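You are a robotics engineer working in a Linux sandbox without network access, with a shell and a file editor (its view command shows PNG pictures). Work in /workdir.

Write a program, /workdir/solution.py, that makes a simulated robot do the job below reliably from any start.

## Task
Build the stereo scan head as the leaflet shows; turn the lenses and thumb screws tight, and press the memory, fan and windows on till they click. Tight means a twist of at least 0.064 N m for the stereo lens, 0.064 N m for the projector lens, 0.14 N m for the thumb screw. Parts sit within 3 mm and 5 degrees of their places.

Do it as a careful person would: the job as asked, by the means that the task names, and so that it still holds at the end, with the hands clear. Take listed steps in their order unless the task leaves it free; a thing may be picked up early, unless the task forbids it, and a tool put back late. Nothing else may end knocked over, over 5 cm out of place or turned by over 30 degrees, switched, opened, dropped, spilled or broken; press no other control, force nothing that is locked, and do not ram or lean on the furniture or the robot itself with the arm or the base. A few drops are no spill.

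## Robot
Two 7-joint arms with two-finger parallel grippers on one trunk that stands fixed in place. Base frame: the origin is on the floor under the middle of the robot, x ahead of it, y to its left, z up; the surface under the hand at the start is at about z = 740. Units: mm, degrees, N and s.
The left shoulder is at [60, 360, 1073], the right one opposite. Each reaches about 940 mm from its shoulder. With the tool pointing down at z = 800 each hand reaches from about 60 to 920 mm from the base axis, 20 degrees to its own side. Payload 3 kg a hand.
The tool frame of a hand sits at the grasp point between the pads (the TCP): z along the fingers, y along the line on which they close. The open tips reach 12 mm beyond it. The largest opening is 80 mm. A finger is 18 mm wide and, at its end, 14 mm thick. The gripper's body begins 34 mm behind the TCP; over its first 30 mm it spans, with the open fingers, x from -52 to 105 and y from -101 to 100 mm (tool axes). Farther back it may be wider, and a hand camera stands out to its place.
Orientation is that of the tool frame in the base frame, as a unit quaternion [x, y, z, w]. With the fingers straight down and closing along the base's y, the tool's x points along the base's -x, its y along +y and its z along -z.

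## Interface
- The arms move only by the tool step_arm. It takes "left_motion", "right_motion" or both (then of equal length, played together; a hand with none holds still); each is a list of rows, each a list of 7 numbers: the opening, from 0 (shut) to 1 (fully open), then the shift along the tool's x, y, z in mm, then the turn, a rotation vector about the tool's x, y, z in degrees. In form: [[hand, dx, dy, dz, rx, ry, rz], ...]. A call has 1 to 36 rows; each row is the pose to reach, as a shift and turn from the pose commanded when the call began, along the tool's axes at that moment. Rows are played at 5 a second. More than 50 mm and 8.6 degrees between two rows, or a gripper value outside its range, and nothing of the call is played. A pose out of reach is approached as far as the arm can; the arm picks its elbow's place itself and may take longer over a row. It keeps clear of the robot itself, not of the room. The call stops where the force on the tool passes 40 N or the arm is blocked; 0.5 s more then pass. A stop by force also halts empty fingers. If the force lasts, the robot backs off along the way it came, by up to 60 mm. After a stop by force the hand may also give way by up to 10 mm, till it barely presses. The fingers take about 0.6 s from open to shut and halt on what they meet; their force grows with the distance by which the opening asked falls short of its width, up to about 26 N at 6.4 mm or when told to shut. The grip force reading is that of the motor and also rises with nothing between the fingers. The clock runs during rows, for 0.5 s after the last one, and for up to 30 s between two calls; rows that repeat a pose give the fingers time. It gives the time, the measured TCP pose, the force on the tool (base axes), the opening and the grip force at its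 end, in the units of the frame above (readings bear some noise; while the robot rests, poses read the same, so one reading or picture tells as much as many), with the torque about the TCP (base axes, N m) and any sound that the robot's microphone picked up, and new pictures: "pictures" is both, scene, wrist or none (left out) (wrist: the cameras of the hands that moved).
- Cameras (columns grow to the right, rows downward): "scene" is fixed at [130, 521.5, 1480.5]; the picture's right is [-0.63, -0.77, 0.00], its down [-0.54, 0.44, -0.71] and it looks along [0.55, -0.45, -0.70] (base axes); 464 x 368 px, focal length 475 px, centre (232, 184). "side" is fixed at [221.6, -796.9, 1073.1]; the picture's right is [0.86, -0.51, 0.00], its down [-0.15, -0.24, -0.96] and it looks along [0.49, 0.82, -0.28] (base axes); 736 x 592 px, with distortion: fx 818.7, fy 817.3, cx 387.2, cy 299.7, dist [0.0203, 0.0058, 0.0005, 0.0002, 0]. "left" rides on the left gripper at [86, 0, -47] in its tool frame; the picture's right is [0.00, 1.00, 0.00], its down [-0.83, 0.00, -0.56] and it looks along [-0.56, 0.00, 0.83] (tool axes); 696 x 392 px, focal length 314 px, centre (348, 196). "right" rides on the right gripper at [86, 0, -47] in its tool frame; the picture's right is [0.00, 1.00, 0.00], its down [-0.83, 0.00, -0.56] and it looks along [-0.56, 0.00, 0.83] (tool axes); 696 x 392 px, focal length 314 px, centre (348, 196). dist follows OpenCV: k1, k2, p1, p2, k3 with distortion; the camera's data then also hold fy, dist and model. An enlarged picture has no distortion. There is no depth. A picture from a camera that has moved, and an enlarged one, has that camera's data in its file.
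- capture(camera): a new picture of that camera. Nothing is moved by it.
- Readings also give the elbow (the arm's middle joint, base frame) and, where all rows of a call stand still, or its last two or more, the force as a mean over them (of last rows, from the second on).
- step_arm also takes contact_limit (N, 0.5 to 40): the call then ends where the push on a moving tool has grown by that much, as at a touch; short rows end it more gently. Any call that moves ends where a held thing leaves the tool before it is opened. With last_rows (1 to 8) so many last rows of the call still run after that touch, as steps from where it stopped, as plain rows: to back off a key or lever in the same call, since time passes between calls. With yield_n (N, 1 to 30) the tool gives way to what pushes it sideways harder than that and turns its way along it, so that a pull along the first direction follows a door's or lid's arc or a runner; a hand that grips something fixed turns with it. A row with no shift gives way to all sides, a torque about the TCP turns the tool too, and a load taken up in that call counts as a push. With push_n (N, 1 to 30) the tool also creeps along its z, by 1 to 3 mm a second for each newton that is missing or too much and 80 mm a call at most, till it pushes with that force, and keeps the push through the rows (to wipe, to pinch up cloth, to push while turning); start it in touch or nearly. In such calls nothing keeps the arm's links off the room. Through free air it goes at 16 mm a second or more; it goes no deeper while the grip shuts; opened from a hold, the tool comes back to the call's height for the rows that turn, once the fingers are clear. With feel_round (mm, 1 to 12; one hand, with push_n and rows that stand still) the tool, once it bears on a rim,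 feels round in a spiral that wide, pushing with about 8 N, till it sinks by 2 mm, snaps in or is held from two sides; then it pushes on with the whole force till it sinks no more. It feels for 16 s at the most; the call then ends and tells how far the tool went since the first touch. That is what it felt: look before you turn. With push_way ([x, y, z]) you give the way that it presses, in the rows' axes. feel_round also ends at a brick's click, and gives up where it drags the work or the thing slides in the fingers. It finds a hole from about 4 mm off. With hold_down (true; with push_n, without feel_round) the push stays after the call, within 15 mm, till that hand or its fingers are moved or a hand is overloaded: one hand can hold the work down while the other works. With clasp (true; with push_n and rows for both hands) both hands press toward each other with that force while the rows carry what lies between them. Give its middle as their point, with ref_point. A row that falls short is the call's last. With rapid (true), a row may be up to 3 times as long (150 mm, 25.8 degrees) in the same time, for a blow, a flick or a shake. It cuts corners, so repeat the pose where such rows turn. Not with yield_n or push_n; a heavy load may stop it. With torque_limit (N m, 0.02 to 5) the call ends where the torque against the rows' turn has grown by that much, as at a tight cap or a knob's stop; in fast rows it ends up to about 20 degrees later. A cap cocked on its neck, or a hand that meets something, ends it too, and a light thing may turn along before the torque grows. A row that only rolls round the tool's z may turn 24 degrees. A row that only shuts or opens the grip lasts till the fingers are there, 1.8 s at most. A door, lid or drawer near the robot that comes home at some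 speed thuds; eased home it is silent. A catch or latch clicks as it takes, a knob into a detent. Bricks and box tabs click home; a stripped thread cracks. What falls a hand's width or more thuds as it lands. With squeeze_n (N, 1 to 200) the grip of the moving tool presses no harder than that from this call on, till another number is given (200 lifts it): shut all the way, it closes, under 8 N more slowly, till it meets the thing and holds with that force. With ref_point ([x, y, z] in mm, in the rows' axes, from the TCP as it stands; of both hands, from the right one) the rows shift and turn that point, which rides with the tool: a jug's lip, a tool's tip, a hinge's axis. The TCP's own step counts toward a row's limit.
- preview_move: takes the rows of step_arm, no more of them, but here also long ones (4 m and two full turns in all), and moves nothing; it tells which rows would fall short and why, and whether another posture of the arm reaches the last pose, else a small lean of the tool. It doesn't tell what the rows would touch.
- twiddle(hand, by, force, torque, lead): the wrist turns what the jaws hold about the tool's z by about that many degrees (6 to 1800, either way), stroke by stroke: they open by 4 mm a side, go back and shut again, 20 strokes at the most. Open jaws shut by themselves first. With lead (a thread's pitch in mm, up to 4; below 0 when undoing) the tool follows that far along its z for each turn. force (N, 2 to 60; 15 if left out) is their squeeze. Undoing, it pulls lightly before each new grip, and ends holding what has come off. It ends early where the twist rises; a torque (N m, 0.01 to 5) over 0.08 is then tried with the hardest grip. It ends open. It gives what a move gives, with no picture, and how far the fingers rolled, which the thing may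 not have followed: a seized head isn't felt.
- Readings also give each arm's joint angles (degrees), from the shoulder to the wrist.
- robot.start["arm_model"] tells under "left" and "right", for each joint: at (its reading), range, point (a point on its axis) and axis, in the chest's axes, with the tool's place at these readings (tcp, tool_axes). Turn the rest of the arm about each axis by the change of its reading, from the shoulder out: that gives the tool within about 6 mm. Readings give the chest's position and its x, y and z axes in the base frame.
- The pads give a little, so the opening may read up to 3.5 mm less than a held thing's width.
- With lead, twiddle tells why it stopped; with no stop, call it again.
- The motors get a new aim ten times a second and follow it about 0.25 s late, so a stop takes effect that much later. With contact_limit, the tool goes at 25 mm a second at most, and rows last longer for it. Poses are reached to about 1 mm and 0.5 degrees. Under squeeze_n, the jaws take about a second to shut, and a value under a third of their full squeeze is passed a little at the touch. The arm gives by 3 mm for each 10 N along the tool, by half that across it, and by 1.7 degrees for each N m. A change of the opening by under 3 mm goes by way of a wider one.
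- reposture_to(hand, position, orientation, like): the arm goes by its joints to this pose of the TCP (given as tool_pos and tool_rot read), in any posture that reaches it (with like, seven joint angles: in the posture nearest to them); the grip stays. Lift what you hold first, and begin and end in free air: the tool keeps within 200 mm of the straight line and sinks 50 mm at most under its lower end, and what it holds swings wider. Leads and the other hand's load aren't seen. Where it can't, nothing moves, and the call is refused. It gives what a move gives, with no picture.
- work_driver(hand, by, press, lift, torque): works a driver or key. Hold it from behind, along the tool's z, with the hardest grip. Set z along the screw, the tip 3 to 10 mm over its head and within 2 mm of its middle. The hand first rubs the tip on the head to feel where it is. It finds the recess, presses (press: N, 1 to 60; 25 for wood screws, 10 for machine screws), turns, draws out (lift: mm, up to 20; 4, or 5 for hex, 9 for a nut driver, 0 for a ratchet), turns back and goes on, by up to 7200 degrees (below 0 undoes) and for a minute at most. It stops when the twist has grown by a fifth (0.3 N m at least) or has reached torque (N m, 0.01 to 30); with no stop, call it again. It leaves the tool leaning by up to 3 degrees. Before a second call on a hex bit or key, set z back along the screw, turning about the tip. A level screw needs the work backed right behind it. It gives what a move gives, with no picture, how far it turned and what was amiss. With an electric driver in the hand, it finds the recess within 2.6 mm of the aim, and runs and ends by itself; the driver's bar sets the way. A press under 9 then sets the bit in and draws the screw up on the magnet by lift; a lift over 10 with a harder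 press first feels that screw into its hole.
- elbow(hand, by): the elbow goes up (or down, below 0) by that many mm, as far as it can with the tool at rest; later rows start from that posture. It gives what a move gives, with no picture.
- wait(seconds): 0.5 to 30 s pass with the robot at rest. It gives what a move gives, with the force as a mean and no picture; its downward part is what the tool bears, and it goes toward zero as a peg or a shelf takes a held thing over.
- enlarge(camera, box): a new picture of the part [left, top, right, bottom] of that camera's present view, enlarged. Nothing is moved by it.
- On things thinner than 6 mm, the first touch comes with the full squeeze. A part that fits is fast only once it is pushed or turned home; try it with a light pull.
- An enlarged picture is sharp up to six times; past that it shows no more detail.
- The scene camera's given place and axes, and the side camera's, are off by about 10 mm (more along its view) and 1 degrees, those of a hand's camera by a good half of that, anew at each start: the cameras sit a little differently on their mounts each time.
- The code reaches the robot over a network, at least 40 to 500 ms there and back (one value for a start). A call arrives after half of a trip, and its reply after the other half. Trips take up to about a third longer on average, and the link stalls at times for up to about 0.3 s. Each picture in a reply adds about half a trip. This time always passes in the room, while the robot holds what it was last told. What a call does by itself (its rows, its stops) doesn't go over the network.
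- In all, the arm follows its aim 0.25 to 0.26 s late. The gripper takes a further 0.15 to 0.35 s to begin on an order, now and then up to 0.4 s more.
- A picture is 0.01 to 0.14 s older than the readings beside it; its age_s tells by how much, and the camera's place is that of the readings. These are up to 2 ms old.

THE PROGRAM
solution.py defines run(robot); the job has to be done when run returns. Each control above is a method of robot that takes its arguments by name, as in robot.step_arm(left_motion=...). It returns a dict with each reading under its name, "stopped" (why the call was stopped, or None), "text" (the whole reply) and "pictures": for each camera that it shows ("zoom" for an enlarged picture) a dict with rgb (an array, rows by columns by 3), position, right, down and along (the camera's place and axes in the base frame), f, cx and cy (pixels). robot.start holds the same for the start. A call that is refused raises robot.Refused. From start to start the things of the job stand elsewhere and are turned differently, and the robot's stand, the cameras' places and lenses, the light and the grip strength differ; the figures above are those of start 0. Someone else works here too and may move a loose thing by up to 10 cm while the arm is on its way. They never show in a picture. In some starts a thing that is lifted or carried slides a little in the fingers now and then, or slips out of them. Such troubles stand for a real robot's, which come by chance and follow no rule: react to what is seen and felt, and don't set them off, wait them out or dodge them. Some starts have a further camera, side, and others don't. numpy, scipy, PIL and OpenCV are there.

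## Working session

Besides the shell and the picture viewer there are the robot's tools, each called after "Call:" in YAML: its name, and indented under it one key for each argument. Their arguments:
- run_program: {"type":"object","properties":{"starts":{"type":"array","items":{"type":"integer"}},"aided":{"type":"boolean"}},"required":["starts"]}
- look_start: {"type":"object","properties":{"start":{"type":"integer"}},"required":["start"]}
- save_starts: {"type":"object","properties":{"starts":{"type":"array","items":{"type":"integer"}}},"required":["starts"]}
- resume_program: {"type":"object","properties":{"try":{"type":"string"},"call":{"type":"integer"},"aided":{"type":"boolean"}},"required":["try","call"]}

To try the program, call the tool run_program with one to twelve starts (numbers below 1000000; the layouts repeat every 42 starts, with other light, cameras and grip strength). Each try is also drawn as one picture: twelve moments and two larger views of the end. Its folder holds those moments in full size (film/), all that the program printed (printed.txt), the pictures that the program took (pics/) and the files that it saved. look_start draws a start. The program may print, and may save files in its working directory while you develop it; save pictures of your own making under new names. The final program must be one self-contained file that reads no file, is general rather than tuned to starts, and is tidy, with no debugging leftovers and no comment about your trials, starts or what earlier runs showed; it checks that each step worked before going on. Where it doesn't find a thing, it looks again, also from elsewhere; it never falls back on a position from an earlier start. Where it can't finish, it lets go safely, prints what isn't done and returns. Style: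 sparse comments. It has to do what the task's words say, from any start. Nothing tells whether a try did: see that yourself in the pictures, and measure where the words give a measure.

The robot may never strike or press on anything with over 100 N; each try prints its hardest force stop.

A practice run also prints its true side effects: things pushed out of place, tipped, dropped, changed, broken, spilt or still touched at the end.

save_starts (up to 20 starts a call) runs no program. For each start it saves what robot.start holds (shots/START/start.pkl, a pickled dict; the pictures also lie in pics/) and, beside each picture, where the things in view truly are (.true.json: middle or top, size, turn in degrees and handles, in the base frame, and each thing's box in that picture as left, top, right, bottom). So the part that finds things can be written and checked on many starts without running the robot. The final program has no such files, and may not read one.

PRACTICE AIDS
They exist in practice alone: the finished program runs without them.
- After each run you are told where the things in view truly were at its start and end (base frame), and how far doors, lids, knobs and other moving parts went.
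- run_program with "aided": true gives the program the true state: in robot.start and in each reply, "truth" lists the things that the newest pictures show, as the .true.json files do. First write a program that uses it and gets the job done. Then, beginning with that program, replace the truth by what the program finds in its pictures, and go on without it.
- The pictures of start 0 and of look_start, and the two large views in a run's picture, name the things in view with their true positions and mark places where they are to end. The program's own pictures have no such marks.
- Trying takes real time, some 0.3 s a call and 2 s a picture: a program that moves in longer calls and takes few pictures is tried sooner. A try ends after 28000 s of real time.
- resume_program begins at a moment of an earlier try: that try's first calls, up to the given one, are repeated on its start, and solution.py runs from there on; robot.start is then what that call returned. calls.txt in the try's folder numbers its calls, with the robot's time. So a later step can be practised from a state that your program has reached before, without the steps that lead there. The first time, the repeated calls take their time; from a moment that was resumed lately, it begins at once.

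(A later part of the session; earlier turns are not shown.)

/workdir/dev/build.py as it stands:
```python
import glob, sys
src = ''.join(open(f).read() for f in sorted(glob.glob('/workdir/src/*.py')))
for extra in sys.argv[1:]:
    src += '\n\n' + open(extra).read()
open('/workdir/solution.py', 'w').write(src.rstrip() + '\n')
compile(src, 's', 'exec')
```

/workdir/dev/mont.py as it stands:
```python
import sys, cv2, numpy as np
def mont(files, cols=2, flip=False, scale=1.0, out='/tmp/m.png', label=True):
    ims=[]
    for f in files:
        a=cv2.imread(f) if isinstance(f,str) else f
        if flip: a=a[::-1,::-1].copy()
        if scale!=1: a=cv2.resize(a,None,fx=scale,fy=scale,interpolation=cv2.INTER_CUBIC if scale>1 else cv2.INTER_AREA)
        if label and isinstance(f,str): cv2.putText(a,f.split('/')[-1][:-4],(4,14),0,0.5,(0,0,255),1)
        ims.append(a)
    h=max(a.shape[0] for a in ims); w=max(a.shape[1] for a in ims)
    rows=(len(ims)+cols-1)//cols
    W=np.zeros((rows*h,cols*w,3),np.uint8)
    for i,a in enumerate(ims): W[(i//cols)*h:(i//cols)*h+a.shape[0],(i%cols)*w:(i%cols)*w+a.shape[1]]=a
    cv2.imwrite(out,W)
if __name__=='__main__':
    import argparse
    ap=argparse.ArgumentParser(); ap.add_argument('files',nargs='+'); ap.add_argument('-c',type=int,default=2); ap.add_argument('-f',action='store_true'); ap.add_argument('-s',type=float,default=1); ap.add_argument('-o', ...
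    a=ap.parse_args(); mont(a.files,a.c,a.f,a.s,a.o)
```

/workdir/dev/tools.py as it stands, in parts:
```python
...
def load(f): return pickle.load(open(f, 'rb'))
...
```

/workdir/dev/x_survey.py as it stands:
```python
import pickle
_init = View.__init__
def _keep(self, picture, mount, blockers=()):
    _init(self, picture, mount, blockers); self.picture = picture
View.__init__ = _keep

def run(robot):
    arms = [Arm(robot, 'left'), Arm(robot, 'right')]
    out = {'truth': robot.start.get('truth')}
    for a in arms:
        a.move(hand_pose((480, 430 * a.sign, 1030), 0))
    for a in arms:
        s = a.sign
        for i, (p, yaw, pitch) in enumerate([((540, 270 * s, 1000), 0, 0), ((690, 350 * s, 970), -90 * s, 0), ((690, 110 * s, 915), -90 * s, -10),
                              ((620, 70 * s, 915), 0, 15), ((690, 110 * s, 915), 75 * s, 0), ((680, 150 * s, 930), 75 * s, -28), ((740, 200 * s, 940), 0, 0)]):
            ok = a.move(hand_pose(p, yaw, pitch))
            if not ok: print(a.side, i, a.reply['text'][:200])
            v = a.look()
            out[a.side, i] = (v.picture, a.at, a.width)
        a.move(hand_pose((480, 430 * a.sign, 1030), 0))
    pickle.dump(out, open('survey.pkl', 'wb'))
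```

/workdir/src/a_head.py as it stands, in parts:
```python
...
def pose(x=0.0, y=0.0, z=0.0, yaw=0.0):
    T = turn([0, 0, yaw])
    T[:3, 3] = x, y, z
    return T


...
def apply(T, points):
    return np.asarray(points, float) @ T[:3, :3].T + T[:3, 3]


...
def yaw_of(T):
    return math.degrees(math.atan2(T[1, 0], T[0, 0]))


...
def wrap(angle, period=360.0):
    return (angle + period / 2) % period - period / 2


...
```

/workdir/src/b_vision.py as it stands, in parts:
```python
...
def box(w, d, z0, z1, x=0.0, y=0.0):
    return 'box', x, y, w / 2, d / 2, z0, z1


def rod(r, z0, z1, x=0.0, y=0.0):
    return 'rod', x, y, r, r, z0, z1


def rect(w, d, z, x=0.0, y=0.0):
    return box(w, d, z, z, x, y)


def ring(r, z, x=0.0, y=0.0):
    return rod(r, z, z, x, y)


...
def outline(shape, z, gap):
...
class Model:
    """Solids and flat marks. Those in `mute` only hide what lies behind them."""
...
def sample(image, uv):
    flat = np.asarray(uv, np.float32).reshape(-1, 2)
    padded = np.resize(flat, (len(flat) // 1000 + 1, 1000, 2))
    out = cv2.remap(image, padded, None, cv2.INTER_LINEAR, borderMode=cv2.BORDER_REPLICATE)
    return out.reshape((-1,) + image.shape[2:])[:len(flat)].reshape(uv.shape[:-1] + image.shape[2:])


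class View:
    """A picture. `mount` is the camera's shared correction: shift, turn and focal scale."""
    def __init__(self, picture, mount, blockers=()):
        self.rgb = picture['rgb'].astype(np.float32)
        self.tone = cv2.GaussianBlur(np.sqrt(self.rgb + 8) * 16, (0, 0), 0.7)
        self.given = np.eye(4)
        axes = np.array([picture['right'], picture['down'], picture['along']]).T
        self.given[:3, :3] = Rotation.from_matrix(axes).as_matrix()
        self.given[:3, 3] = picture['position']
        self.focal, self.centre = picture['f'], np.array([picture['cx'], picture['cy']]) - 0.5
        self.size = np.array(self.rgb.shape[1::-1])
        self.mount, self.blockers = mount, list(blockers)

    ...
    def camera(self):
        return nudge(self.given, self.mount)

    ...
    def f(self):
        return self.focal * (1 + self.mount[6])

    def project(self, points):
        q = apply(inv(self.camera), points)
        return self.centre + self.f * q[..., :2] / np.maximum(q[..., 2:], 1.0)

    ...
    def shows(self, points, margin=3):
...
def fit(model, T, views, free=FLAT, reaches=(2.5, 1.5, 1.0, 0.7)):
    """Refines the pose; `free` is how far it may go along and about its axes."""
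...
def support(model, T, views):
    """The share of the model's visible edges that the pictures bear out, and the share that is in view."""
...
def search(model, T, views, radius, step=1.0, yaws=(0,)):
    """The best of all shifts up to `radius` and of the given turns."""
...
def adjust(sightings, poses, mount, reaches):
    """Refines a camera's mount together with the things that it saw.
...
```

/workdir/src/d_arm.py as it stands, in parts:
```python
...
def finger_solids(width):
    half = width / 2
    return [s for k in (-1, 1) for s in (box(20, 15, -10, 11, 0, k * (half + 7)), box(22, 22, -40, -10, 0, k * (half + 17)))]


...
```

Call:
run_program:
  starts: [0,1,2,3,4,5,6,7,8,9]
  aided: true

```text
start 0: the program ran to its end; ended at 56 s after 32 calls; force stops 0; side effects: none; picture: runs/008_start0/film.png
truly, at the start (base frame, mm): scanner chassis middle [696.0, 22.0, 782.0], turned -97.0 degrees; processor board middle [798.0, 235.0, 746.0], turned -90.0 degrees; copper heat sink middle [526.0, 221.0, 750.0], turned -88.0 degrees; camera module middle [567.0, -158.0, 756.0], turned -91.0 degrees; camera module middle [574.0, -298.0, 756.0], turned -72.0 degrees; pattern projector middle [528.0, -381.0, 755.0], turned -105.0 degrees; stripe slide middle [627.0, -261.0, 748.0], turned -71.0 degrees; texture camera middle [815.0, -314.0, 768.0], turned -99.0 degrees; drying cartridge middle [636.0, -391.0, 755.0], turned -91.0 degrees; scanner cover middle [858.0, -14.0, 776.0], turned -99.0 degrees; cooling fan middle [674.0, 274.0, 746.0], turned -79.0 degrees; memory module middle [874.0, 284.0, 770.0], turned -98.0 degrees; stereo lens middle [685.0, -259.0, 757.0], turned -107.0 degrees; stereo lens middle [666.0, -332.0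, 757.0], turned -110.0 degrees; projector lens middle [781.0, -251.0, 757.0], turned -111.0 degrees; thumb screw middle [884.0, 359.0, 758.0], turned -98.0 degrees
truly, at the end (base frame, mm): scanner chassis middle [696.0, 22.0, 782.0], turned -97.0 degrees; processor board middle [798.0, 235.0, 746.0], turned -90.0 degrees; copper heat sink middle [526.0, 221.0, 750.0], turned -88.0 degrees; camera module middle [567.0, -158.0, 756.0], turned -91.0 degrees; camera module middle [574.0, -298.0, 756.0], turned -72.0 degrees; pattern projector middle [528.0, -381.0, 755.0], turned -105.0 degrees; stripe slide middle [627.0, -261.0, 748.0], turned -71.0 degrees; texture camera middle [815.0, -314.0, 768.0], turned -99.0 degrees; drying cartridge middle [636.0, -391.0, 755.0], turned -91.0 degrees; scanner cover middle [858.0, -14.0, 776.0], turned -99.0 degrees; cooling fan middle [674.0, 274.0, 746.0], turned -79.0 degrees; memory module middle [874.0, 284.0, 770.0], turned -98.0 degrees; stereo lens middle [685.0, -259.0, 757.0], turned -107.0 degrees; stereo lens middle [666.0, -332.0, 757.0], turned -110.0 degrees; projector lens middle [781.0, -251.0, 757.0], turned -111.0 degrees; thumb screw middle [884.0, 359.0, 758.0], turned -98.0 degrees

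start 1: the program ran to its end; ended at 61 s after 32 calls; force stops 0; side effects: none; picture: runs/008_start1/film.png
truly, at the start (base frame, mm): scanner chassis middle [694.0, 23.0, 782.0], turned -87.0 degrees; processor board middle [650.0, 308.0, 746.0], turned -90.0 degrees; copper heat sink middle [571.0, 206.0, 750.0], turned -76.0 degrees; camera module middle [580.0, -262.0, 756.0], turned -110.0 degrees; camera module middle [545.0, -341.0, 756.0], turned -82.0 degrees; pattern projector middle [650.0, -434.0, 755.0], turned -109.0 degrees; stripe slide middle [731.0, -370.0, 748.0], turned -107.0 degrees; texture camera middle [663.0, -286.0, 768.0], turned -64.0 degrees; drying cartridge middle [776.0, -395.0, 755.0], turned -58.0 degrees; scanner cover middle [826.0, 38.0, 776.0], turned -87.0 degrees; cooling fan middle [566.0, 277.0, 746.0], turned -120.0 degrees; memory module middle [831.0, 279.0, 770.0], turned -100.0 degrees; stereo lens middle [732.0, -241.0, 757.0], turned -96.0 degrees; stereo lens middle [784.0, -334.0, 757.0], turned -61.0 degrees; projector lens middle [605.0, -182.0, 757.0], turned -51.0 degrees; thumb screw middle [843.0, 353.0, 758.0], turned -100.0 degrees
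truly, at the end (base frame, mm): scanner chassis middle [694.0, 23.0, 782.0], turned -87.0 degrees; processor board middle [650.0, 308.0, 746.0], turned -90.0 degrees; copper heat sink middle [571.0, 206.0, 750.0], turned -76.0 degrees; camera module middle [580.0, -262.0, 756.0], turned -110.0 degrees; camera module middle [545.0, -341.0, 756.0], turned -82.0 degrees; pattern projector middle [650.0, -434.0, 755.0], turned -109.0 degrees; stripe slide middle [731.0, -370.0, 748.0], turned -107.0 degrees; texture camera middle [663.0, -286.0, 768.0], turned -64.0 degrees; drying cartridge middle [776.0, -395.0, 755.0], turned -58.0 degrees; scanner cover middle [826.0, 38.0, 776.0], turned -87.0 degrees; cooling fan middle [566.0, 277.0, 746.0], turned -120.0 degrees; memory module middle [831.0, 279.0, 770.0], turned -100.0 degrees; stereo lens middle [732.0, -241.0, 757.0], turned -96.0 degrees; stereo lens middle [784.0, -334.0, 757.0], turned -61.0 degrees; projector lens middle [605.0, -182.0, 757.0], turned -51.0 degrees; thumb screw middle [843.0, 353.0, 758.0], turned -100.0 degrees

start 2: the program ran to its end; ended at 51 s after 32 calls; force stops 0; side effects: none; picture: runs/008_start2/film.png
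truly, at the start (base frame, mm): scanner chassis middle [694.0, -20.0, 782.0], turned -100.0 degrees; processor board middle [669.0, 277.0, 746.0], turned -74.0 degrees; copper heat sink middle [545.0, 195.0, 750.0], turned -72.0 degrees; camera module middle [518.0, -253.0, 756.0], turned -96.0 degrees; camera module middle [529.0, -342.0, 756.0], turned -69.0 degrees; pattern projector middle [615.0, -393.0, 755.0], turned -71.0 degrees; stripe slide middle [577.0, -301.0, 748.0], turned -106.0 degrees; texture camera middle [793.0, -340.0, 768.0], turned -116.0 degrees; drying cartridge middle [845.0, -297.0, 755.0], turned -99.0 degrees; scanner cover middle [858.0, 14.0, 776.0], turned -91.0 degrees; cooling fan middle [535.0, 280.0, 746.0], turned -102.0 degrees; memory module middle [842.0, 254.0, 770.0], turned -106.0 degrees; stereo lens middle [552.0, -192.0, 757.0], turned -99.0 degrees; stereo lens middle [659.0, -288.0, 757.0], turned -96.0 degrees; projector lens middle [782.0, -261.0, 757.0], turned -82.0 degrees; thumb screw middle [863.0, 327.0, 758.0], turned -106.0 degrees
truly, at the end (base frame, mm): scanner chassis middle [694.0, -20.0, 782.0], turned -100.0 degrees; processor board middle [669.0, 277.0, 746.0], turned -74.0 degrees; copper heat sink middle [545.0, 195.0, 750.0], turned -72.0 degrees; camera module middle [518.0, -253.0, 756.0], turned -96.0 degrees; camera module middle [529.0, -342.0, 756.0], turned -69.0 degrees; pattern projector middle [615.0, -393.0, 755.0], turned -71.0 degrees; stripe slide middle [577.0, -301.0, 748.0], turned -106.0 degrees; texture camera middle [793.0, -340.0, 768.0], turned -116.0 degrees; drying cartridge middle [845.0, -297.0, 755.0], turned -99.0 degrees; scanner cover middle [858.0, 14.0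, 776.0], turned -91.0 degrees; cooling fan middle [535.0, 280.0, 746.0], turned -102.0 degrees; memory module middle [842.0, 254.0, 770.0], turned -106.0 degrees; stereo lens middle [552.0, -192.0, 757.0], turned -99.0 degrees; stereo lens middle [659.0, -288.0, 757.0], turned -96.0 degrees; projector lens middle [782.0, -261.0, 757.0], turned -82.0 degrees; thumb screw middle [863.0, 327.0, 758.0], turned -106.0 degrees

start 3: the program ran to its end; ended at 54 s after 32 calls; force stops 0; side effects: none; picture: runs/008_start3/film.png
truly, at the start (base frame, mm): scanner chassis middle [715.0, 18.0, 782.0], turned -92.0 degrees; processor board middle [661.0, 288.0, 746.0], turned -80.0 degrees; copper heat sink middle [530.0, 162.0, 750.0], turned -111.0 degrees; camera module middle [600.0, -109.0, 756.0], turned -105.0 degrees; camera module middle [561.0, -262.0, 756.0], turned -92.0 degrees; pattern projector middle [690.0, -445.0, 755.0], turned -81.0 degrees; stripe slide middle [674.0, -356.0, 748.0], turned -109.0 degrees; texture camera middle [823.0, -328.0, 768.0], turned -99.0 degrees; drying cartridge middle [778.0, -319.0, 755.0], turned -103.0 degrees; scanner cover middle [857.0, 7.0, 776.0], turned -94.0 degrees; cooling fan middle [529.0, 270.0, 746.0], turned -70.0 degrees; memory module middle [821.0, 314.0, 770.0], turned -92.0 degrees; stereo lens middle [635.0, -167.0, 757.0], turned -69.0 degrees; stereo lens middle [709.0, -236.0, 757.0], turned -86.0 degrees; projector lens middle [824.0, -252.0, 757.0], turned -88.0 degrees; thumb screw middle [823.0, 390.0, 758.0], turned -92.0 degrees
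truly, at the end (base frame, mm): scanner chassis middle [715.0, 18.0, 782.0], turned -92.0 degrees; processor board middle [661.0, 288.0, 746.0], turned -80.0 degrees; copper heat sink middle [530.0, 162.0, 750.0], turned -111.0 degrees; camera module middle [600.0, -109.0, 756.0], turned -105.0 degrees; camera module middle [561.0, -262.0, 756.0], turned -92.0 degrees; pattern projector middle [690.0, -445.0, 755.0], turned -81.0 degrees; stripe slide middle [674.0, -356.0, 748.0], turned -109.0 degrees; texture camera middle [823.0, -328.0, 768.0], turned -99.0 degrees; drying cartridge middle [778.0, -319.0, 755.0], turned -103.0 degrees; scanner cover middle [857.0, 7.0, 776.0], turned -94.0 degrees; cooling fan middle [529.0, 270.0, 746.0], turned -70.0 degrees; memory module middle [821.0, 314.0, 770.0], turned -92.0 degrees; stereo lens middle [635.0, -167.0, 757.0], turned -69.0 degrees; stereo lens middle [709.0, -236.0, 757.0], turned -86.0 degrees; projector lens middle [824.0, -252.0, 757.0], turned -88.0 degrees; thumb screw middle [823.0, 390.0, 758.0], turned -92.0 degrees

start 4: the program ran to its end; ended at 46 s after 32 calls; force stops 0; side effects: none; picture: runs/008_start4/film.png
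truly, at the start (base frame, mm): scanner chassis middle [649.0, 16.0, 782.0], turned -89.0 degrees; processor board middle [729.0, 226.0, 746.0], turned -93.0 degrees; copper heat sink middle [551.0, 164.0, 750.0], turned -115.0 degrees; camera module middle [535.0, -213.0, 756.0], turned -121.0 degrees; camera module middle [675.0, -300.0, 756.0], turned -100.0 degrees; pattern projector middle [592.0, -410.0, 755.0], turned -60.0 degrees; stripe slide middle [655.0, -391.0, 748.0], turned -71.0 degrees; texture camera middle [608.0, -215.0, 768.0], turned -57.0 degrees; drying cartridge middle [777.0, -312.0, 755.0], turned -118.0 degrees; scanner cover middle [844.0, 8.0, 776.0], turned -83.0 degrees; cooling fan middle [523.0, 247.0, 746.0], turned -100.0 degrees; memory module middle [818.0, 268.0, 770.0], turned -127.0 degrees; stereo lens middle [564.0, -154.0, 757.0], turned -63.0 degrees; stereo lens middle [728.0, -243.0, 757.0], turned -68.0 degrees; projector lens middle [729.0, -137.0, 757.0], turned -73.0 degrees; thumb screw middle [864.0, 329.0, 758.0], turned -127.0 degrees
truly, at the end (base frame, mm): scanner chassis middle [649.0, 16.0, 782.0], turned -89.0 degrees; processor board middle [729.0, 226.0, 746.0], turned -93.0 degrees; copper heat sink middle [551.0, 164.0, 750.0], turned -115.0 degrees; camera module middle [535.0, -213.0, 756.0], turned -121.0 degrees; camera module middle [675.0, -300.0, 756.0], turned -100.0 degrees; pattern projector middle [592.0, -410.0, 755.0], turned -60.0 degrees; stripe slide middle [655.0, -391.0, 748.0], turned -71.0 degrees; texture camera middle [608.0, -215.0, 768.0], turned -57.0 degrees; drying cartridge middle [777.0, -312.0, 755.0], turned -118.0 degrees; scanner cover middle [844.0, 8.0, 776.0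], turned -83.0 degrees; cooling fan middle [523.0, 247.0, 746.0], turned -100.0 degrees; memory module middle [818.0, 268.0, 770.0], turned -127.0 degrees; stereo lens middle [564.0, -154.0, 757.0], turned -63.0 degrees; stereo lens middle [728.0, -243.0, 757.0], turned -68.0 degrees; projector lens middle [729.0, -137.0, 757.0], turned -73.0 degrees; thumb screw middle [864.0, 329.0, 758.0], turned -127.0 degrees

start 5: the program ran to its end; ended at 62 s after 32 calls; force stops 0; side effects: none; picture: runs/008_start5/film.png
truly, at the start (base frame, mm): scanner chassis middle [694.0, -2.0, 782.0], turned -82.0 degrees; processor board middle [681.0, 249.0, 746.0], turned -98.0 degrees; copper heat sink middle [596.0, 112.0, 750.0], turned -88.0 degrees; camera module middle [534.0, -216.0, 756.0], turned -101.0 degrees; camera module middle [520.0, -265.0, 756.0], turned -95.0 degrees; pattern projector middle [540.0, -406.0, 755.0], turned -123.0 degrees; stripe slide middle [635.0, -388.0, 748.0], turned -106.0 degrees; texture camera middle [801.0, -320.0, 768.0], turned -82.0 degrees; drying cartridge middle [849.0, -330.0, 755.0], turned -112.0 degrees; scanner cover middle [829.0, -106.0, 776.0], turned -89.0 degrees; cooling fan middle [547.0, 187.0, 746.0], turned -94.0 degrees; memory module middle [871.0, 253.0, 770.0], turned -58.0 degrees; stereo lens middle [572.0, -167.0, 757.0], turned -93.0 degrees; stereo lens middle [693.0, -238.0, 757.0], turned -89.0 degrees; projector lens middle [745.0, -233.0, 757.0], turned -90.0 degrees; thumb screw middle [831.0, 318.0, 758.0], turned -58.0 degrees
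truly, at the end (base frame, mm): scanner chassis middle [694.0, -2.0, 782.0], turned -82.0 degrees; processor board middle [681.0, 249.0, 746.0], turned -98.0 degrees; copper heat sink middle [596.0, 112.0, 750.0], turned -88.0 degrees; camera module middle [534.0, -216.0, 756.0], turned -101.0 degrees; camera module middle [520.0, -265.0, 756.0], turned -95.0 degrees; pattern projector middle [540.0, -406.0, 755.0], turned -123.0 degrees; stripe slide middle [635.0, -388.0, 748.0], turned -106.0 degrees; texture camera middle [801.0, -320.0, 768.0], turned -82.0 degrees; drying cartridge middle [849.0, -330.0, 755.0], turned -112.0 degrees; scanner cover middle [829.0, -106.0, 776.0], turned -89.0 degrees; cooling fan middle [547.0, 187.0, 746.0], turned -94.0 degrees; memory module middle [871.0, 253.0, 770.0], turned -58.0 degrees; stereo lens middle [572.0, -167.0, 757.0], turned -93.0 degrees; stereo lens middle [693.0, -238.0, 757.0], turned -89.0 degrees; projector lens middle [745.0, -233.0, 757.0], turned -90.0 degrees; thumb screw middle [831.0, 318.0, 758.0], turned -58.0 degrees

start 6: the program ran to its end; ended at 48 s after 32 calls; force stops 0; side effects: none; picture: runs/008_start6/film.png
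truly, at the start (base frame, mm): scanner chassis middle [662.0, -6.0, 782.0], turned -92.0 degrees; processor board middle [792.0, 172.0, 746.0], turned -110.0 degrees; copper heat sink middle [582.0, 212.0, 750.0], turned -111.0 degrees; camera module middle [522.0, -227.0, 756.0], turned -96.0 degrees; camera module middle [569.0, -280.0, 756.0], turned -68.0 degrees; pattern projector middle [556.0, -388.0, 755.0], turned -66.0 degrees; stripe slide middle [694.0, -411.0, 748.0], turned -87.0 degrees; texture camera middle [600.0, -329.0, 768.0], turned -112.0 degrees; drying cartridge middle [690.0, -305.0, 755.0], turned -98.0 degrees; scanner cover middle [836.0, -84.0, 776.0], turned -105.0 degrees; cooling fan middle [562.0, 276.0, 746.0], turned -82.0 degrees; memory module middle [838.0, 293.0, 770.0], turned -76.0 degrees; stereo lens middle [656.0, -244.0, 757.0], turned -74.0 degrees; stereo lens middle [679.0, -346.0, 757.0], turned -88.0 degrees; projector lens middle [707.0, -246.0, 757.0], turned -96.0 degrees; thumb screw middle [820.0, 367.0, 758.0], turned -76.0 degrees
truly, at the end (base frame, mm): scanner chassis middle [662.0, -6.0, 782.0], turned -92.0 degrees; processor board middle [792.0, 172.0, 746.0], turned -110.0 degrees; copper heat sink middle [582.0, 212.0, 750.0], turned -111.0 degrees; camera module middle [522.0, -227.0, 756.0], turned -96.0 degrees; camera module middle [569.0, -280.0, 756.0], turned -68.0 degrees; pattern projector middle [556.0, -388.0, 755.0], turned -66.0 degrees; stripe slide middle [694.0, -411.0, 748.0], turned -87.0 degrees; texture camera middle [600.0, -329.0, 768.0], turned -112.0 degrees; drying cartridge middle [690.0, -305.0, 755.0], turned -98.0 degrees; scanner cover middle [836.0, -84.0, 776.0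], turned -105.0 degrees; cooling fan middle [562.0, 276.0, 746.0], turned -82.0 degrees; memory module middle [838.0, 293.0, 770.0], turned -76.0 degrees; stereo lens middle [656.0, -244.0, 757.0], turned -74.0 degrees; stereo lens middle [679.0, -346.0, 757.0], turned -88.0 degrees; projector lens middle [707.0, -246.0, 757.0], turned -96.0 degrees; thumb screw middle [820.0, 367.0, 758.0], turned -76.0 degrees

start 7: the program ran to its end; ended at 55 s after 32 calls; force stops 0; side effects: none; picture: runs/008_start7/film.png
truly, at the start (base frame, mm): scanner chassis middle [668.0, -10.0, 782.0], turned -80.0 degrees; processor board middle [724.0, 240.0, 746.0], turned -92.0 degrees; copper heat sink middle [520.0, 247.0, 750.0], turned -96.0 degrees; camera module middle [557.0, -244.0, 756.0], turned -64.0 degrees; camera module middle [570.0, -310.0, 756.0], turned -56.0 degrees; pattern projector middle [619.0, -425.0, 755.0], turned -55.0 degrees; stripe slide middle [769.0, -293.0, 748.0], turned -56.0 degrees; texture camera middle [725.0, -315.0, 768.0], turned -97.0 degrees; drying cartridge middle [709.0, -430.0, 755.0], turned -102.0 degrees; scanner cover middle [812.0, -57.0, 776.0], turned -84.0 degrees; cooling fan middle [597.0, 234.0, 746.0], turned -102.0 degrees; memory module middle [861.0, 171.0, 770.0], turned -86.0 degrees; stereo lens middle [650.0, -243.0, 757.0], turned -103.0 degrees; stereo lens middle [647.0, -298.0, 757.0], turned -63.0 degrees; projector lens middle [729.0, -249.0, 757.0], turned -84.0 degrees; thumb screw middle [856.0, 246.0, 758.0], turned -86.0 degrees
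truly, at the end (base frame, mm): scanner chassis middle [668.0, -10.0, 782.0], turned -80.0 degrees; processor board middle [724.0, 240.0, 746.0], turned -92.0 degrees; copper heat sink middle [520.0, 247.0, 750.0], turned -96.0 degrees; camera module middle [557.0, -244.0, 756.0], turned -64.0 degrees; camera module middle [570.0, -310.0, 756.0], turned -56.0 degrees; pattern projector middle [619.0, -425.0, 755.0], turned -55.0 degrees; stripe slide middle [769.0, -293.0, 748.0], turned -56.0 degrees; texture camera middle [725.0, -315.0, 768.0], turned -97.0 degrees; drying cartridge middle [709.0, -430.0, 755.0], turned -102.0 degrees; scanner cover middle [812.0, -57.0, 776.0], turned -84.0 degrees; cooling fan middle [597.0, 234.0, 746.0], turned -102.0 degrees; memory module middle [861.0, 171.0, 770.0], turned -86.0 degrees; stereo lens middle [650.0, -243.0, 757.0], turned -103.0 degrees; stereo lens middle [647.0, -298.0, 757.0], turned -63.0 degrees; projector lens middle [729.0, -249.0, 757.0], turned -84.0 degrees; thumb screw middle [856.0, 246.0, 758.0], turned -86.0 degrees

start 8: the program ran to its end; ended at 49 s after 32 calls; force stops 0; side effects: none; picture: runs/008_start8/film.png
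truly, at the start (base frame, mm): scanner chassis middle [674.0, 17.0, 782.0], turned -105.0 degrees; processor board middle [689.0, 299.0, 746.0], turned -108.0 degrees; copper heat sink middle [548.0, 235.0, 750.0], turned -116.0 degrees; camera module middle [689.0, -211.0, 756.0], turned -95.0 degrees; camera module middle [584.0, -315.0, 756.0], turned -94.0 degrees; pattern projector middle [603.0, -419.0, 755.0], turned -106.0 degrees; stripe slide middle [670.0, -424.0, 748.0], turned -106.0 degrees; texture camera middle [785.0, -288.0, 768.0], turned -106.0 degrees; drying cartridge middle [800.0, -366.0, 755.0], turned -100.0 degrees; scanner cover middle [860.0, 42.0, 776.0], turned -83.0 degrees; cooling fan middle [525.0, 337.0, 746.0], turned -84.0 degrees; memory module middle [871.0, 282.0, 770.0], turned -69.0 degrees; stereo lens middle [666.0, -265.0, 757.0], turned -109.0 degrees; stereo lens middle [669.0, -345.0, 757.0], turned -100.0 degrees; projector lens middle [750.0, -219.0, 757.0], turned -108.0 degrees; thumb screw middle [844.0, 353.0, 758.0], turned -69.0 degrees
truly, at the end (base frame, mm): scanner chassis middle [674.0, 17.0, 782.0], turned -105.0 degrees; processor board middle [689.0, 299.0, 746.0], turned -108.0 degrees; copper heat sink middle [548.0, 235.0, 750.0], turned -116.0 degrees; camera module middle [689.0, -211.0, 756.0], turned -95.0 degrees; camera module middle [584.0, -315.0, 756.0], turned -94.0 degrees; pattern projector middle [603.0, -419.0, 755.0], turned -106.0 degrees; stripe slide middle [670.0, -424.0, 748.0], turned -106.0 degrees; texture camera middle [785.0, -288.0, 768.0], turned -106.0 degrees; drying cartridge middle [800.0, -366.0, 755.0], turned -100.0 degrees; scanner cover middle [860.0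, 42.0, 776.0], turned -83.0 degrees; cooling fan middle [525.0, 337.0, 746.0], turned -84.0 degrees; memory module middle [871.0, 282.0, 770.0], turned -69.0 degrees; stereo lens middle [666.0, -265.0, 757.0], turned -109.0 degrees; stereo lens middle [669.0, -345.0, 757.0], turned -100.0 degrees; projector lens middle [750.0, -219.0, 757.0], turned -108.0 degrees; thumb screw middle [844.0, 353.0, 758.0], turned -69.0 degrees

start 9: the program ran to its end; ended at 52 s after 32 calls; force stops 0; side effects: none; picture: runs/008_start9/film.png
truly, at the start (base frame, mm): scanner chassis middle [702.0, 18.0, 782.0], turned -86.0 degrees; processor board middle [667.0, 292.0, 746.0], turned -98.0 degrees; copper heat sink middle [565.0, 162.0, 750.0], turned -98.0 degrees; camera module middle [545.0, -190.0, 756.0], turned -127.0 degrees; camera module middle [574.0, -278.0, 756.0], turned -83.0 degrees; pattern projector middle [608.0, -421.0, 755.0], turned -68.0 degrees; stripe slide middle [532.0, -393.0, 748.0], turned -125.0 degrees; texture camera middle [820.0, -291.0, 768.0], turned -65.0 degrees; drying cartridge middle [708.0, -344.0, 755.0], turned -106.0 degrees; scanner cover middle [814.0, -18.0, 776.0], turned -89.0 degrees; cooling fan middle [518.0, 230.0, 746.0], turned -94.0 degrees; memory module middle [880.0, 268.0, 770.0], turned -111.0 degrees; stereo lens middle [585.0, -109.0, 757.0], turned -104.0 degrees; stereo lens middle [649.0, -238.0, 757.0], turned -89.0 degrees; projector lens middle [720.0, -246.0, 757.0], turned -103.0 degrees; thumb screw middle [907.0, 339.0, 758.0], turned -111.0 degrees
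truly, at the end (base frame, mm): scanner chassis middle [702.0, 18.0, 782.0], turned -86.0 degrees; processor board middle [667.0, 292.0, 746.0], turned -98.0 degrees; copper heat sink middle [565.0, 162.0, 750.0], turned -98.0 degrees; camera module middle [545.0, -190.0, 756.0], turned -127.0 degrees; camera module middle [574.0, -278.0, 756.0], turned -83.0 degrees; pattern projector middle [608.0, -421.0, 755.0], turned -68.0 degrees; stripe slide middle [532.0, -393.0, 748.0], turned -125.0 degrees; texture camera middle [820.0, -291.0, 768.0], turned -65.0 degrees; drying cartridge middle [708.0, -344.0, 755.0], turned -106.0 degrees; scanner cover middle [814.0, -18.0, 776.0], turned -89.0 degrees; cooling fan middle [518.0, 230.0, 746.0], turned -94.0 degrees; memory module middle [880.0, 268.0, 770.0], turned -111.0 degrees; stereo lens middle [585.0, -109.0, 757.0], turned -104.0 degrees; stereo lens middle [649.0, -238.0, 757.0], turned -89.0 degrees; projector lens middle [720.0, -246.0, 757.0], turned -103.0 degrees; thumb screw middle [907.0, 339.0, 758.0], turned -111.0 degrees
```

```bash
cd /workdir/dev
cat >> tools.py <<'EOF'
def survey(s, run='008'):
    S = load(f'/workdir/runs/{run}_start{s}/survey.pkl'); out = {}
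    for side in ('left', 'right'):
        mount = np.zeros(7)
        out[side] = [View(S[side, i][0], mount, [(S[side, i][1], finger_solids(S[side, i][2]))]) for i in range(7)]
    return out, S['truth']
EOF
python3 -c "
from tools import *
V,_=survey(5)
mont([v.rgb[:,:,::-1].astype(np.uint8) for v in V['left'][:6]+V['right'][:2]],2,True,0.95)"
```

```text
(no output)
```

View /tmp/m.png

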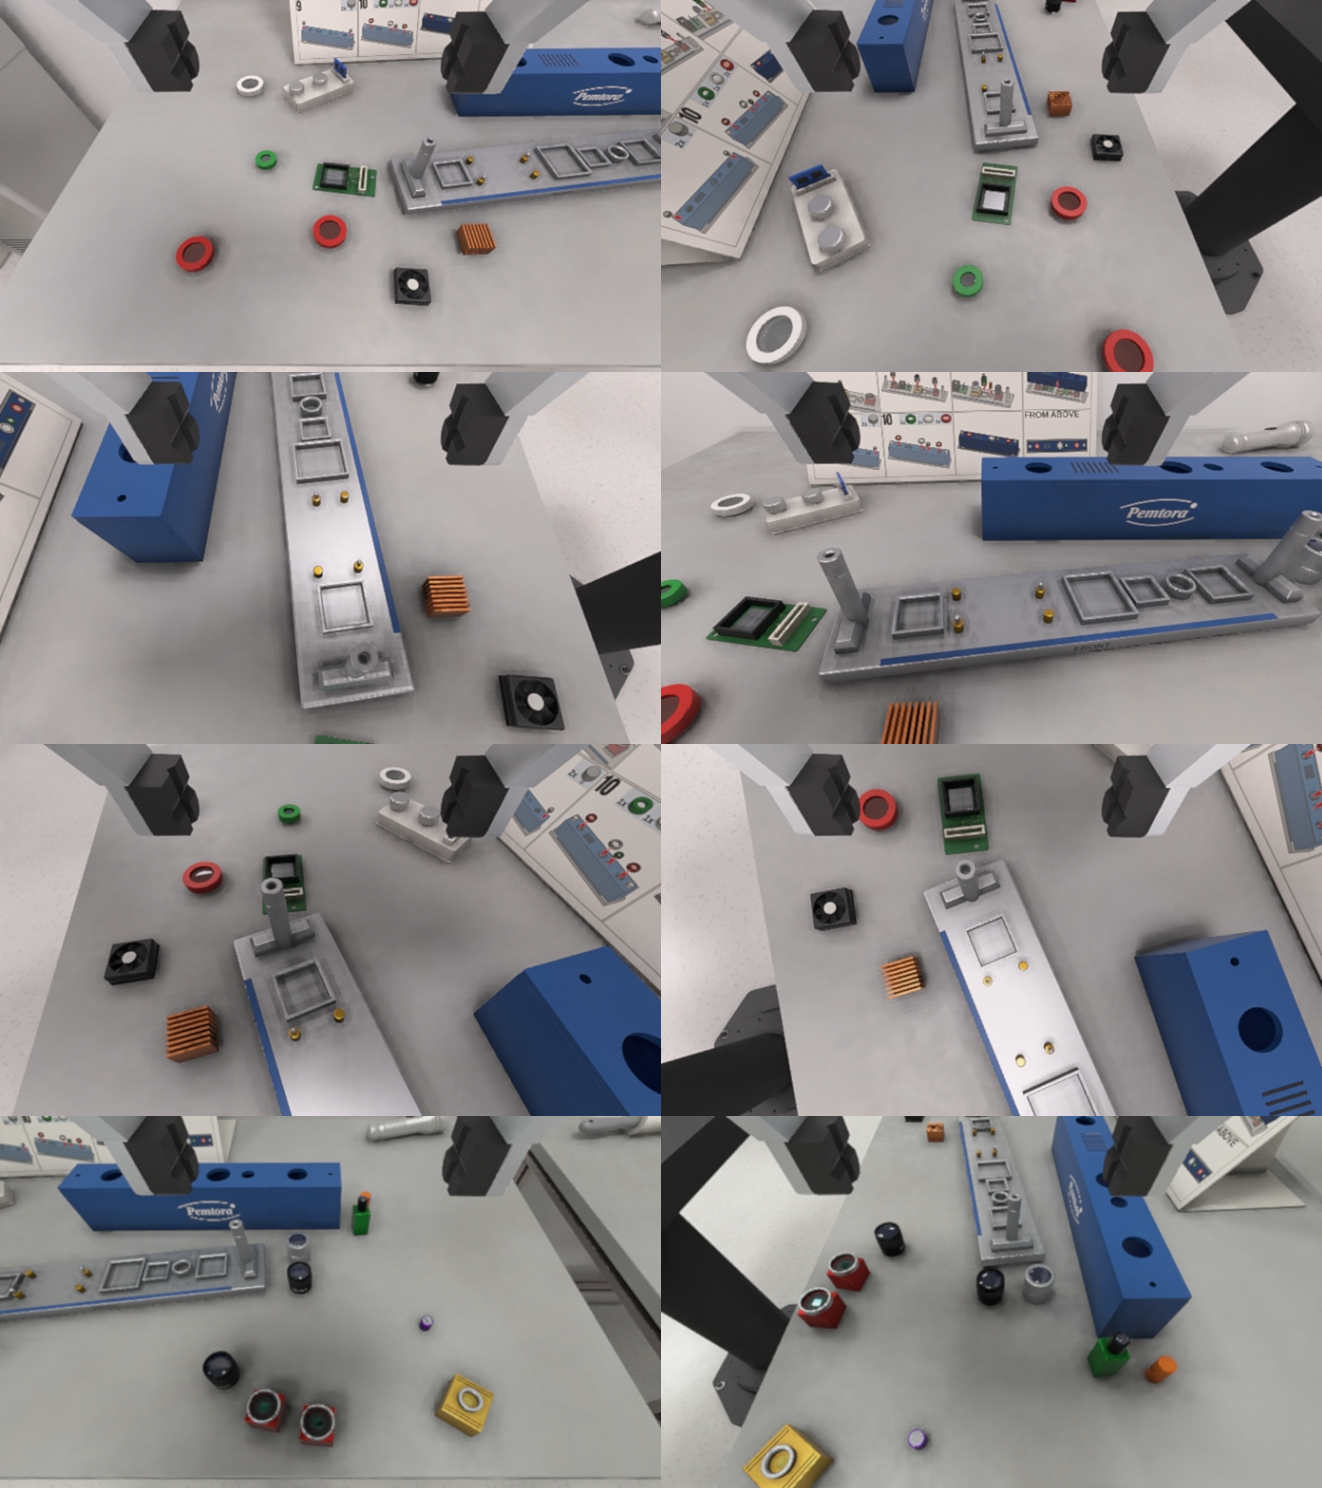

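```bash
cd /workdir; cat > src/c_things.py <<'EOF'
# ---------------------------------------------------------------- the kit

class Kind:
    """A sort of part. `period` is the turn after which it looks the same (0: round); `cue` is its colour,
    the height at which that shows, and the least share of its outline that the colour fills."""

    def __init__(self, name, shapes, period, cue, mute=(), gap=1.5):
        self.name, self.period, self.cue = name, period, cue
        self.model = Model(shapes, mute, gap)
        self.solids = self.model.solids
        self.height = max(s[6] for s in self.solids)
        self.radius = max(math.hypot(abs(s[1]) + s[3], abs(s[2]) + s[4]) if s[0] == 'box' else s[3] for s in self.solids)
        self.skin = np.concatenate([p for s in self.solids for z in s[5:] for p, _ in outline(s, z, 4)])


def pocket(w, d, x):
    return [box(w + 6.7, d + 6.7, 16, 23, x), rect(w + 2.8, d + 2.8, 23, x)]


def window(name, outer, inner, colour):
    return Kind(name, [rod(outer, 5, 13), ring(inner, 13)], 0, (colour, 11, 0.3), [rod(outer - 4, 0, 5)])


CHASSIS = Kind('chassis', [box(379.4, 77.4, 0, 16), rect(300, 5.5, 16, 0, -35.75), rod(11.4, 16, 26, 89), ring(9.4, 26, 89)]
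               + pocket(30, 30, -125) + pocket(30, 30, 125) + pocket(38, 42, 18) + pocket(22, 22, 58)
               + [rod(3.75, 16, 24.8, x, y) for x, y in ((-96, -16), (-96, 16), (-28, 9), (-28, -16))]
               + [s for k in (-1, 1) for s in (rod(7, 28, 83.7, 170 * k), box(15, 50.8, 16, 22, 173.4 * k))],
               360, ('blue', 16, 0), [box(11, 45, 22, 28, 173.4 * k) for k in (-1, 1)], 2.0)
COVER = Kind('cover', [box(369, 58, 0, 73)] + [ring(r, 73, x) for r, x in ((3.5, -170), (15.5, -125), (17.5, 18), (10.5, 58), (15.5, 125), (3.5, 170))],
             360, ('blue', 55, 0.6), gap=2.0)
BOARD = Kind('processor board', [box(78, 42, 0, 1.6), box(33.6, 33.6, 1.6, 11, -13), box(8.1, 37.1, 1.6, 9.3, 22),
                                 ring(2.15, 1.6, -34, -16), ring(2.15, 1.6, 34, 9)], 360, ('green', 2, 0.2))
SINK = Kind('heat sink', [box(28, 28, 0, 20)] + [rect(1.9, 28, 20, 3.73 * (i - 3.5)) for i in range(1, 7)], 180, ('orange', 15, 0.35))
FAN = Kind('fan', [box(32.7, 32.7, 0, 12), ring(5, 12.6)], 90, ('dark', 10, 0.5))
MEMORY = Kind('memory module', [box(3, 32, 0, 24)], 180, ('blue', 16, 0.15), gap=1.0)
RACK = Kind('rack', [box(101, 45, 0, 18.5), box(10.6, 39.5, 18.5, 25, 38)], 360, ('blue', 34, 0), gap=2.0)
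SCREW = Kind('thumb screw', [rod(10.6, 15, 26)], 0, ('white', 24, 0), [rod(2.5, 0, 15)], 1.0)
PROJECTOR = Kind('pattern projector', [box(38, 42, 0, 23.8), rod(11, 23.8, 30)], 180, ('yellow', 18, 0.4))
CAMERA = Kind('camera module', [box(30, 30, 0, 26), rod(15, 26.4, 32), ring(12.9, 32)], 90, ('red', 16, 0.08))
SLIDE = Kind('stripe slide', [rod(7, 0, 14.8), ring(5.9, 15)], 0, ('purple', 9, 0.15), gap=1.0)
LENS = Kind('stereo lens', [rod(14.9, 3.6, 34), ring(12.2, 34)], 0, ('dark', 20, 0.5), [rod(12.5, 0, 3.6)])
BEAM_LENS = Kind('projector lens', [rod(15.5, 0, 34), ring(11.8, 34)], 0, ('dark', 34, 0.05))
CARTRIDGE = Kind('drying cartridge', [rod(8, 0, 29.8)], 0, ('orange', 18, 0.5), gap=1.0)
TEXTURE = Kind('texture camera', [box(22, 22, 0, 40), rod(7, 40, 57)], 90, ('green', 24, 0.25))
RED = window('red window', 18.5, 11.5, 'red')
GREEN = window('green window', 13.5, 6.6, 'green')
WHITE = window('white window', 20.5, 13.6, 'white')

HUES = {'red': (-20, 11), 'orange': (11, 36), 'yellow': (36, 62), 'green': (85, 165), 'blue': (198, 238), 'purple': (250, 300)}


# ---------------------------------------------------------------- finding things

def colour_mask(view, colour):
    if colour not in view.masks:
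        pixels = view.rgb[::4, ::4].reshape(-1, 3)
        pale = pixels[np.ptp(pixels, axis=1) < 0.25 * pixels.max(1)]
        grey = np.median(pale if len(pale) > 50 else pixels, axis=0)
        hue, saturation, value = cv2.split(cv2.cvtColor(cv2.blur(view.rgb, (2, 2)) / grey.astype(np.float32), cv2.COLOR_RGB2HSV))
        if colour == 'dark':
            mask = value < 0.62
            mask &= (saturation < 0.45) | (value < 0.25)
        elif colour == 'white':
            level = cv2.medianBlur(np.clip(value * 128, 0, 255).astype(np.uint8), 81) / 128
            mask = (value > 1.12 * level) & (saturation < 0.2)
        else:
            low, high = HUES[colour]
            mask = ((hue - low) % 360 < high - low) & (saturation > 0.38) & (value > 0.15)
        view.masks[colour] = mask.astype(np.uint8)
    return view.masks[colour]


def colour_share(kind, T, views):
    """How much of the thing's outline has its colour, in the view that shows most."""
    shares = [0.0]
    for v in views:
        points = apply(T, kind.skin)
        if v.shows(points).mean() > 0.6:
            inside = np.zeros(v.size[::-1], np.uint8)
            cv2.fillConvexPoly(inside, cv2.convexHull(np.round(v.project(points)).astype(np.int32)), 1)
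            shares.append(colour_mask(v, kind.cue[0])[inside > 0].mean())
    return max(shares)


def plan_view(view, colour, z):
    """The colour's mask as seen from above at height z, 1 mm a pixel, and the place of its first pixel."""
    corner = np.array([440.0, -620.0])
    grid = np.stack(np.meshgrid(corner[0] + np.arange(540), corner[1] + np.arange(1240), [z], indexing='ij'), -1)[:, :, 0]
    uv = view.project(grid)
    near = np.linalg.norm(grid - view.camera[:3, 3], axis=-1) < 2.6 * (view.camera[2, 3] - z)
    inside = near & ((uv >= 0) & (uv < view.size - 1)).all(-1)
    return sample(colour_mask(view, colour), uv) * inside.astype(np.uint8), corner


def disc(size):
    return cv2.getStructuringElement(cv2.MORPH_ELLIPSE, (size, size))


def bars(mask, corner, z, length):
    """Poses of the long blobs in a plan view."""
    count, labels, stats, _ = cv2.connectedComponentsWithStats(mask)
    for i in range(1, count):
        if stats[i, 2:4].max() > 0.35 * length:
            points = np.argwhere(labels == i) + corner
            middle = points.mean(0)
            way = np.linalg.eigh(np.cov(points.T))[1][:, 1]
            along = (points - middle) @ way
            yaw = math.degrees(math.atan2(way[1], way[0]))
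            for end in (along.min() + length / 2, along.max() - length / 2):
                yield pose(*(middle + end * way), z, -90 + wrap(yaw + 90, 180))


def guesses(kind, view, floor):
    """Rough poses at which the view's colours suggest the thing."""
    colour, height, _ = kind.cue
    mask, corner = plan_view(view, colour, floor + height)
    if kind is CHASSIS:
        thin = mask & ~cv2.dilate(cv2.morphologyEx(mask, cv2.MORPH_OPEN, disc(15)), disc(7))
        return [T @ pose(0, 35.75) for T in bars(cv2.dilate(thin, disc(5)), corner, floor, 304)]
    if kind is COVER:
        return list(bars(cv2.morphologyEx(cv2.dilate(mask, disc(5)), cv2.MORPH_OPEN, disc(21)), corner, floor, 385))
    _, _, stats, middles = cv2.connectedComponentsWithStats(cv2.morphologyEx(mask, cv2.MORPH_CLOSE, disc(5)))
    largest = 5 * kind.radius + 2 * kind.height
    return [pose(*(m[::-1] + corner), floor, -90) for s, m in zip(stats[1:], middles[1:]) if s[4] > 25 and s[2:4].max() < largest]


def settle(kind, T, views, radius, span):
    """Searches round a rough pose, over turns up to `span`, and fits."""
    views = [v for v in views if v.shows(apply(T, kind.skin)).mean() > (0.5 if kind.radius < 70 else 0.1)]
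    if not views:
        return T, 0.0
    stride = math.degrees(2.5 / kind.radius)
    span = min(span, kind.period / 2)
    T = search(kind.model, T, views, radius, 2.0 if radius > 5 else 1.0, np.arange(-(span // stride), span // stride + 1) * stride)
    T = fit(kind.model, T, views)
    return T, support(kind.model, T, views)[0]


def find(kind, views, floor, allowed=lambda T: True):
    """Likely poses of the thing with their scores, the best first."""
    tried, found = [], []
    for view in views:
        for T in guesses(kind, view, floor):
            if not allowed(T) or any(np.linalg.norm(T[:2, 3] - p) < 8 for p in tried):
                continue
            tried.append(T[:2, 3])
            big = kind.radius > 100
            T, score = settle(kind, T, views, 20 if big else 14, 3 if big else 180)
            if allowed(T) and colour_share(kind, T, views) >= (0 if big else kind.cue[2]):
                found.append((score, T))
    best = []
    for score, T in sorted(found, key=lambda f: -f[0]):
        if all(np.linalg.norm(T[:2, 3] - B[:2, 3]) > kind.radius for _, B in best):
            best.append((score, T))
    return best


EOF
sed -i 's/self.mount, self.blockers = mount, list(blockers)/self.mount, self.blockers, self.masks = mount, list(blockers), {}/' src/b_vision.py
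cat > dev/t_cal.py <<'EOF'
from tools import *
import time
res={}
for s in map(int,sys.argv[1:]):
    V,truth=survey(s); t=[x for x in truth if x['name']=='scanner chassis'][0]
    for side in V:
        t0=time.time()
        vs=V[side]; mount=vs[0].mount
        c=find(CHASSIS,vs[:1],740)
        T=c[0][1]
        S=[];sc=[]
        for v in vs:
            A,q=settle(CHASSIS,T,[v],16,3); sc.append(q)
            S.append((CHASSIS.model,'ch',v,A))
        poses={'ch':T}
        adjust(S,poses,mount,(1,2,1.5,1,0.7,0.7))
        T=poses['ch']
        print(s,side[0],'%.2f'%c[0][0],np.array(sc),'|',mount[:3],np.degrees(mount[3:6]),'%.2f'%(mount[6]*100),'| err',T[:3,3]-[*t['centre'][:2],740],'%.2f'%(yaw_of(T)-t['yaw']),'sup %.2f'%support(CHASSIS.model,T,vs)[0],'%.0fs'%(time.time()-t0))
        res[s,side]=(mount,T)
    pickle.dump({k:v for k,v in res.items() if k[0]==s},open(f'/workdir/dev/cal_s{s}.pkl','wb'))
EOF
cd dev; (python3 t_cal.py 0 1 2 3 4 > /tmp/a.txt 2>&1 & python3 t_cal.py 5 6 7 8 9 > /tmp/b.txt 2>&1; wait); cat /tmp/a.txt /tmp/b.txt
```

```text
0 l 0.57 [0.47 0.68 0.71 0.59 0.67 0.66 0.44] | [-4.31  1.48 -1.46] [ 0.07 -0.42 -0.15] -0.34 | err [0.16 0.37 1.52] -0.49 sup 0.72 5s
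0 r 0.48 [0.48 0.61 0.57 0.39 0.58 0.66 0.5 ] | [-3.15 -2.6   2.19] [ 0.33 -0.33 -0.3 ] -0.93 | err [ 0.69  0.12 -0.01] -0.57 sup 0.58 4s
1 l 0.43 [0.4  0.39 0.36 0.33 0.37 0.4  0.46] | [  5.31   3.86 -10.94] [-0.3   0.17  0.26] 1.74 | err [0.89 3.55 4.52] -0.46 sup 0.42 5s
1 r 0.56 [0.56 0.6  0.43 0.45 0.48 0.5  0.44] | [ 1.1   1.58 -2.69] [-0.11 -0.03 -0.31] -0.53 | err [ 0.96 -2.47  1.87] -0.34 sup 0.53 5s
2 l 0.47 [0.46 0.46 0.44 0.35 0.43 0.38 0.33] | [-3.09  2.95  1.95] [ 0.38  0.41 -0.69] -2.71 | err [0.62 3.76 1.87] 0.06 sup 0.43 5s
2 r 0.44 [0.4  0.45 0.39 0.37 0.41 0.45 0.41] | [3.33 2.2  9.2 ] [ 0.62 -0.26  0.44] -1.90 | err [ 1.12 -1.58  0.79] -0.96 sup 0.43 5s
3 l 0.51 [0.47 0.51 0.49 0.41 0.47 0.55 0.48] | [-1.51  2.84 -4.58] [-0.27 -0.52 -0.11] 0.05 | err [0.21 0.12 1.95] 0.16 sup 0.67 5s
3 r 0.65 [0.66 0.68 0.61 0.67 0.63 0.68 0.65] | [1.78 1.71 3.4 ] [0.04 0.54 0.02] -0.24 | err [0.11 0.52 0.02] 0.18 sup 0.67 5s
4 l 0.43 [0.51 0.5  0.41 0.37 0.56 0.53 0.  ] | [9.98 3.73 7.77] [ 0.58 -0.28  0.46] -1.60 | err [-1.92 -1.04 -0.5 ] -0.50 sup 0.54 4s
4 r 0.52 [0.48 0.58 0.47 0.47 0.59 0.48 0.  ] | [-3.86  1.31  9.89] [-0.05 -0.79 -0.33] -1.14 | err [-0.62 -0.5  -2.25] -0.53 sup 0.57 4s
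5 l 0.57 [0.43 0.47 0.42 0.44 0.62 0.54 0.69] | [-4.41  3.96  1.19] [-0.79  0.18 -0.05] -0.40 | err [-0.23  0.08  2.98] 0.12 sup 0.60 5s
5 r 0.42 [0.47 0.4  0.55 0.52 0.55 0.53 0.51] | [-3.99 -0.84  1.14] [-0.68 -0.1  -0.06] 0.24 | err [ 0.32 -0.68  0.04] 0.12 sup 0.53 6s
6 l 0.47 [0.47 0.52 0.48 0.38 0.44 0.48 0.42] | [-5.68  0.78 -4.98] [ 0.27  0.15 -0.28] 0.19 | err [-1.24 -0.12  0.65] -0.10 sup 0.57 4s
6 r 0.59 [0.59 0.57 0.38 0.36 0.37 0.45 0.49] | [-5.48  4.44 -4.62] [ 0.11 -0.24 -0.47] 0.03 | err [-0.94 -0.09  0.6 ] -0.02 sup 0.61 4s
7 l 0.55 [0.55 0.61 0.47 0.44 0.45 0.48 0.49] | [-1.2  -5.07  0.89] [-0.42  0.16  0.29] 1.17 | err [-1.04 -0.08 -2.41] -0.63 sup 0.51 5s
7 r 0.65 [0.66 0.65 0.61 0.57 0.65 0.63 0.64] | [ 1.95 -2.96 -2.51] [-0.35 -0.   -0.64] -0.06 | err [0.27 0.33 0.45] -0.50 sup 0.69 5s
8 l 0.46 [0.52 0.54 0.48 0.41 0.4  0.38 0.46] | [-4.85  1.52 -9.46] [0.37 0.4  0.21] 0.27 | err [0.24 0.55 1.2 ] -0.29 sup 0.63 5s
8 r 0.48 [0.48 0.45 0.38 0.31 0.33 0.4  0.59] | [ 3.3   1.76 -2.64] [-0.09 -0.06  0.29] -0.94 | err [ 4.3  -3.97 -4.29] -0.82 sup 0.41 5s
9 l 0.60 [0.59 0.6  0.44 0.48 0.45 0.37 0.48] | [-0.05  0.31 -7.06] [ 0.07 -0.19  0.83] 0.62 | err [-0.23  2.63  0.58] -0.21 sup 0.54 4s
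9 r 0.46 [0.47 0.45 0.49 0.41 0.56 0.66 0.45] | [2.45 1.92 3.91] [-0.47  0.54 -0.7 ] -1.61 | err [-0.6  -0.18 -0.2 ] 0.02 sup 0.57 5s
```

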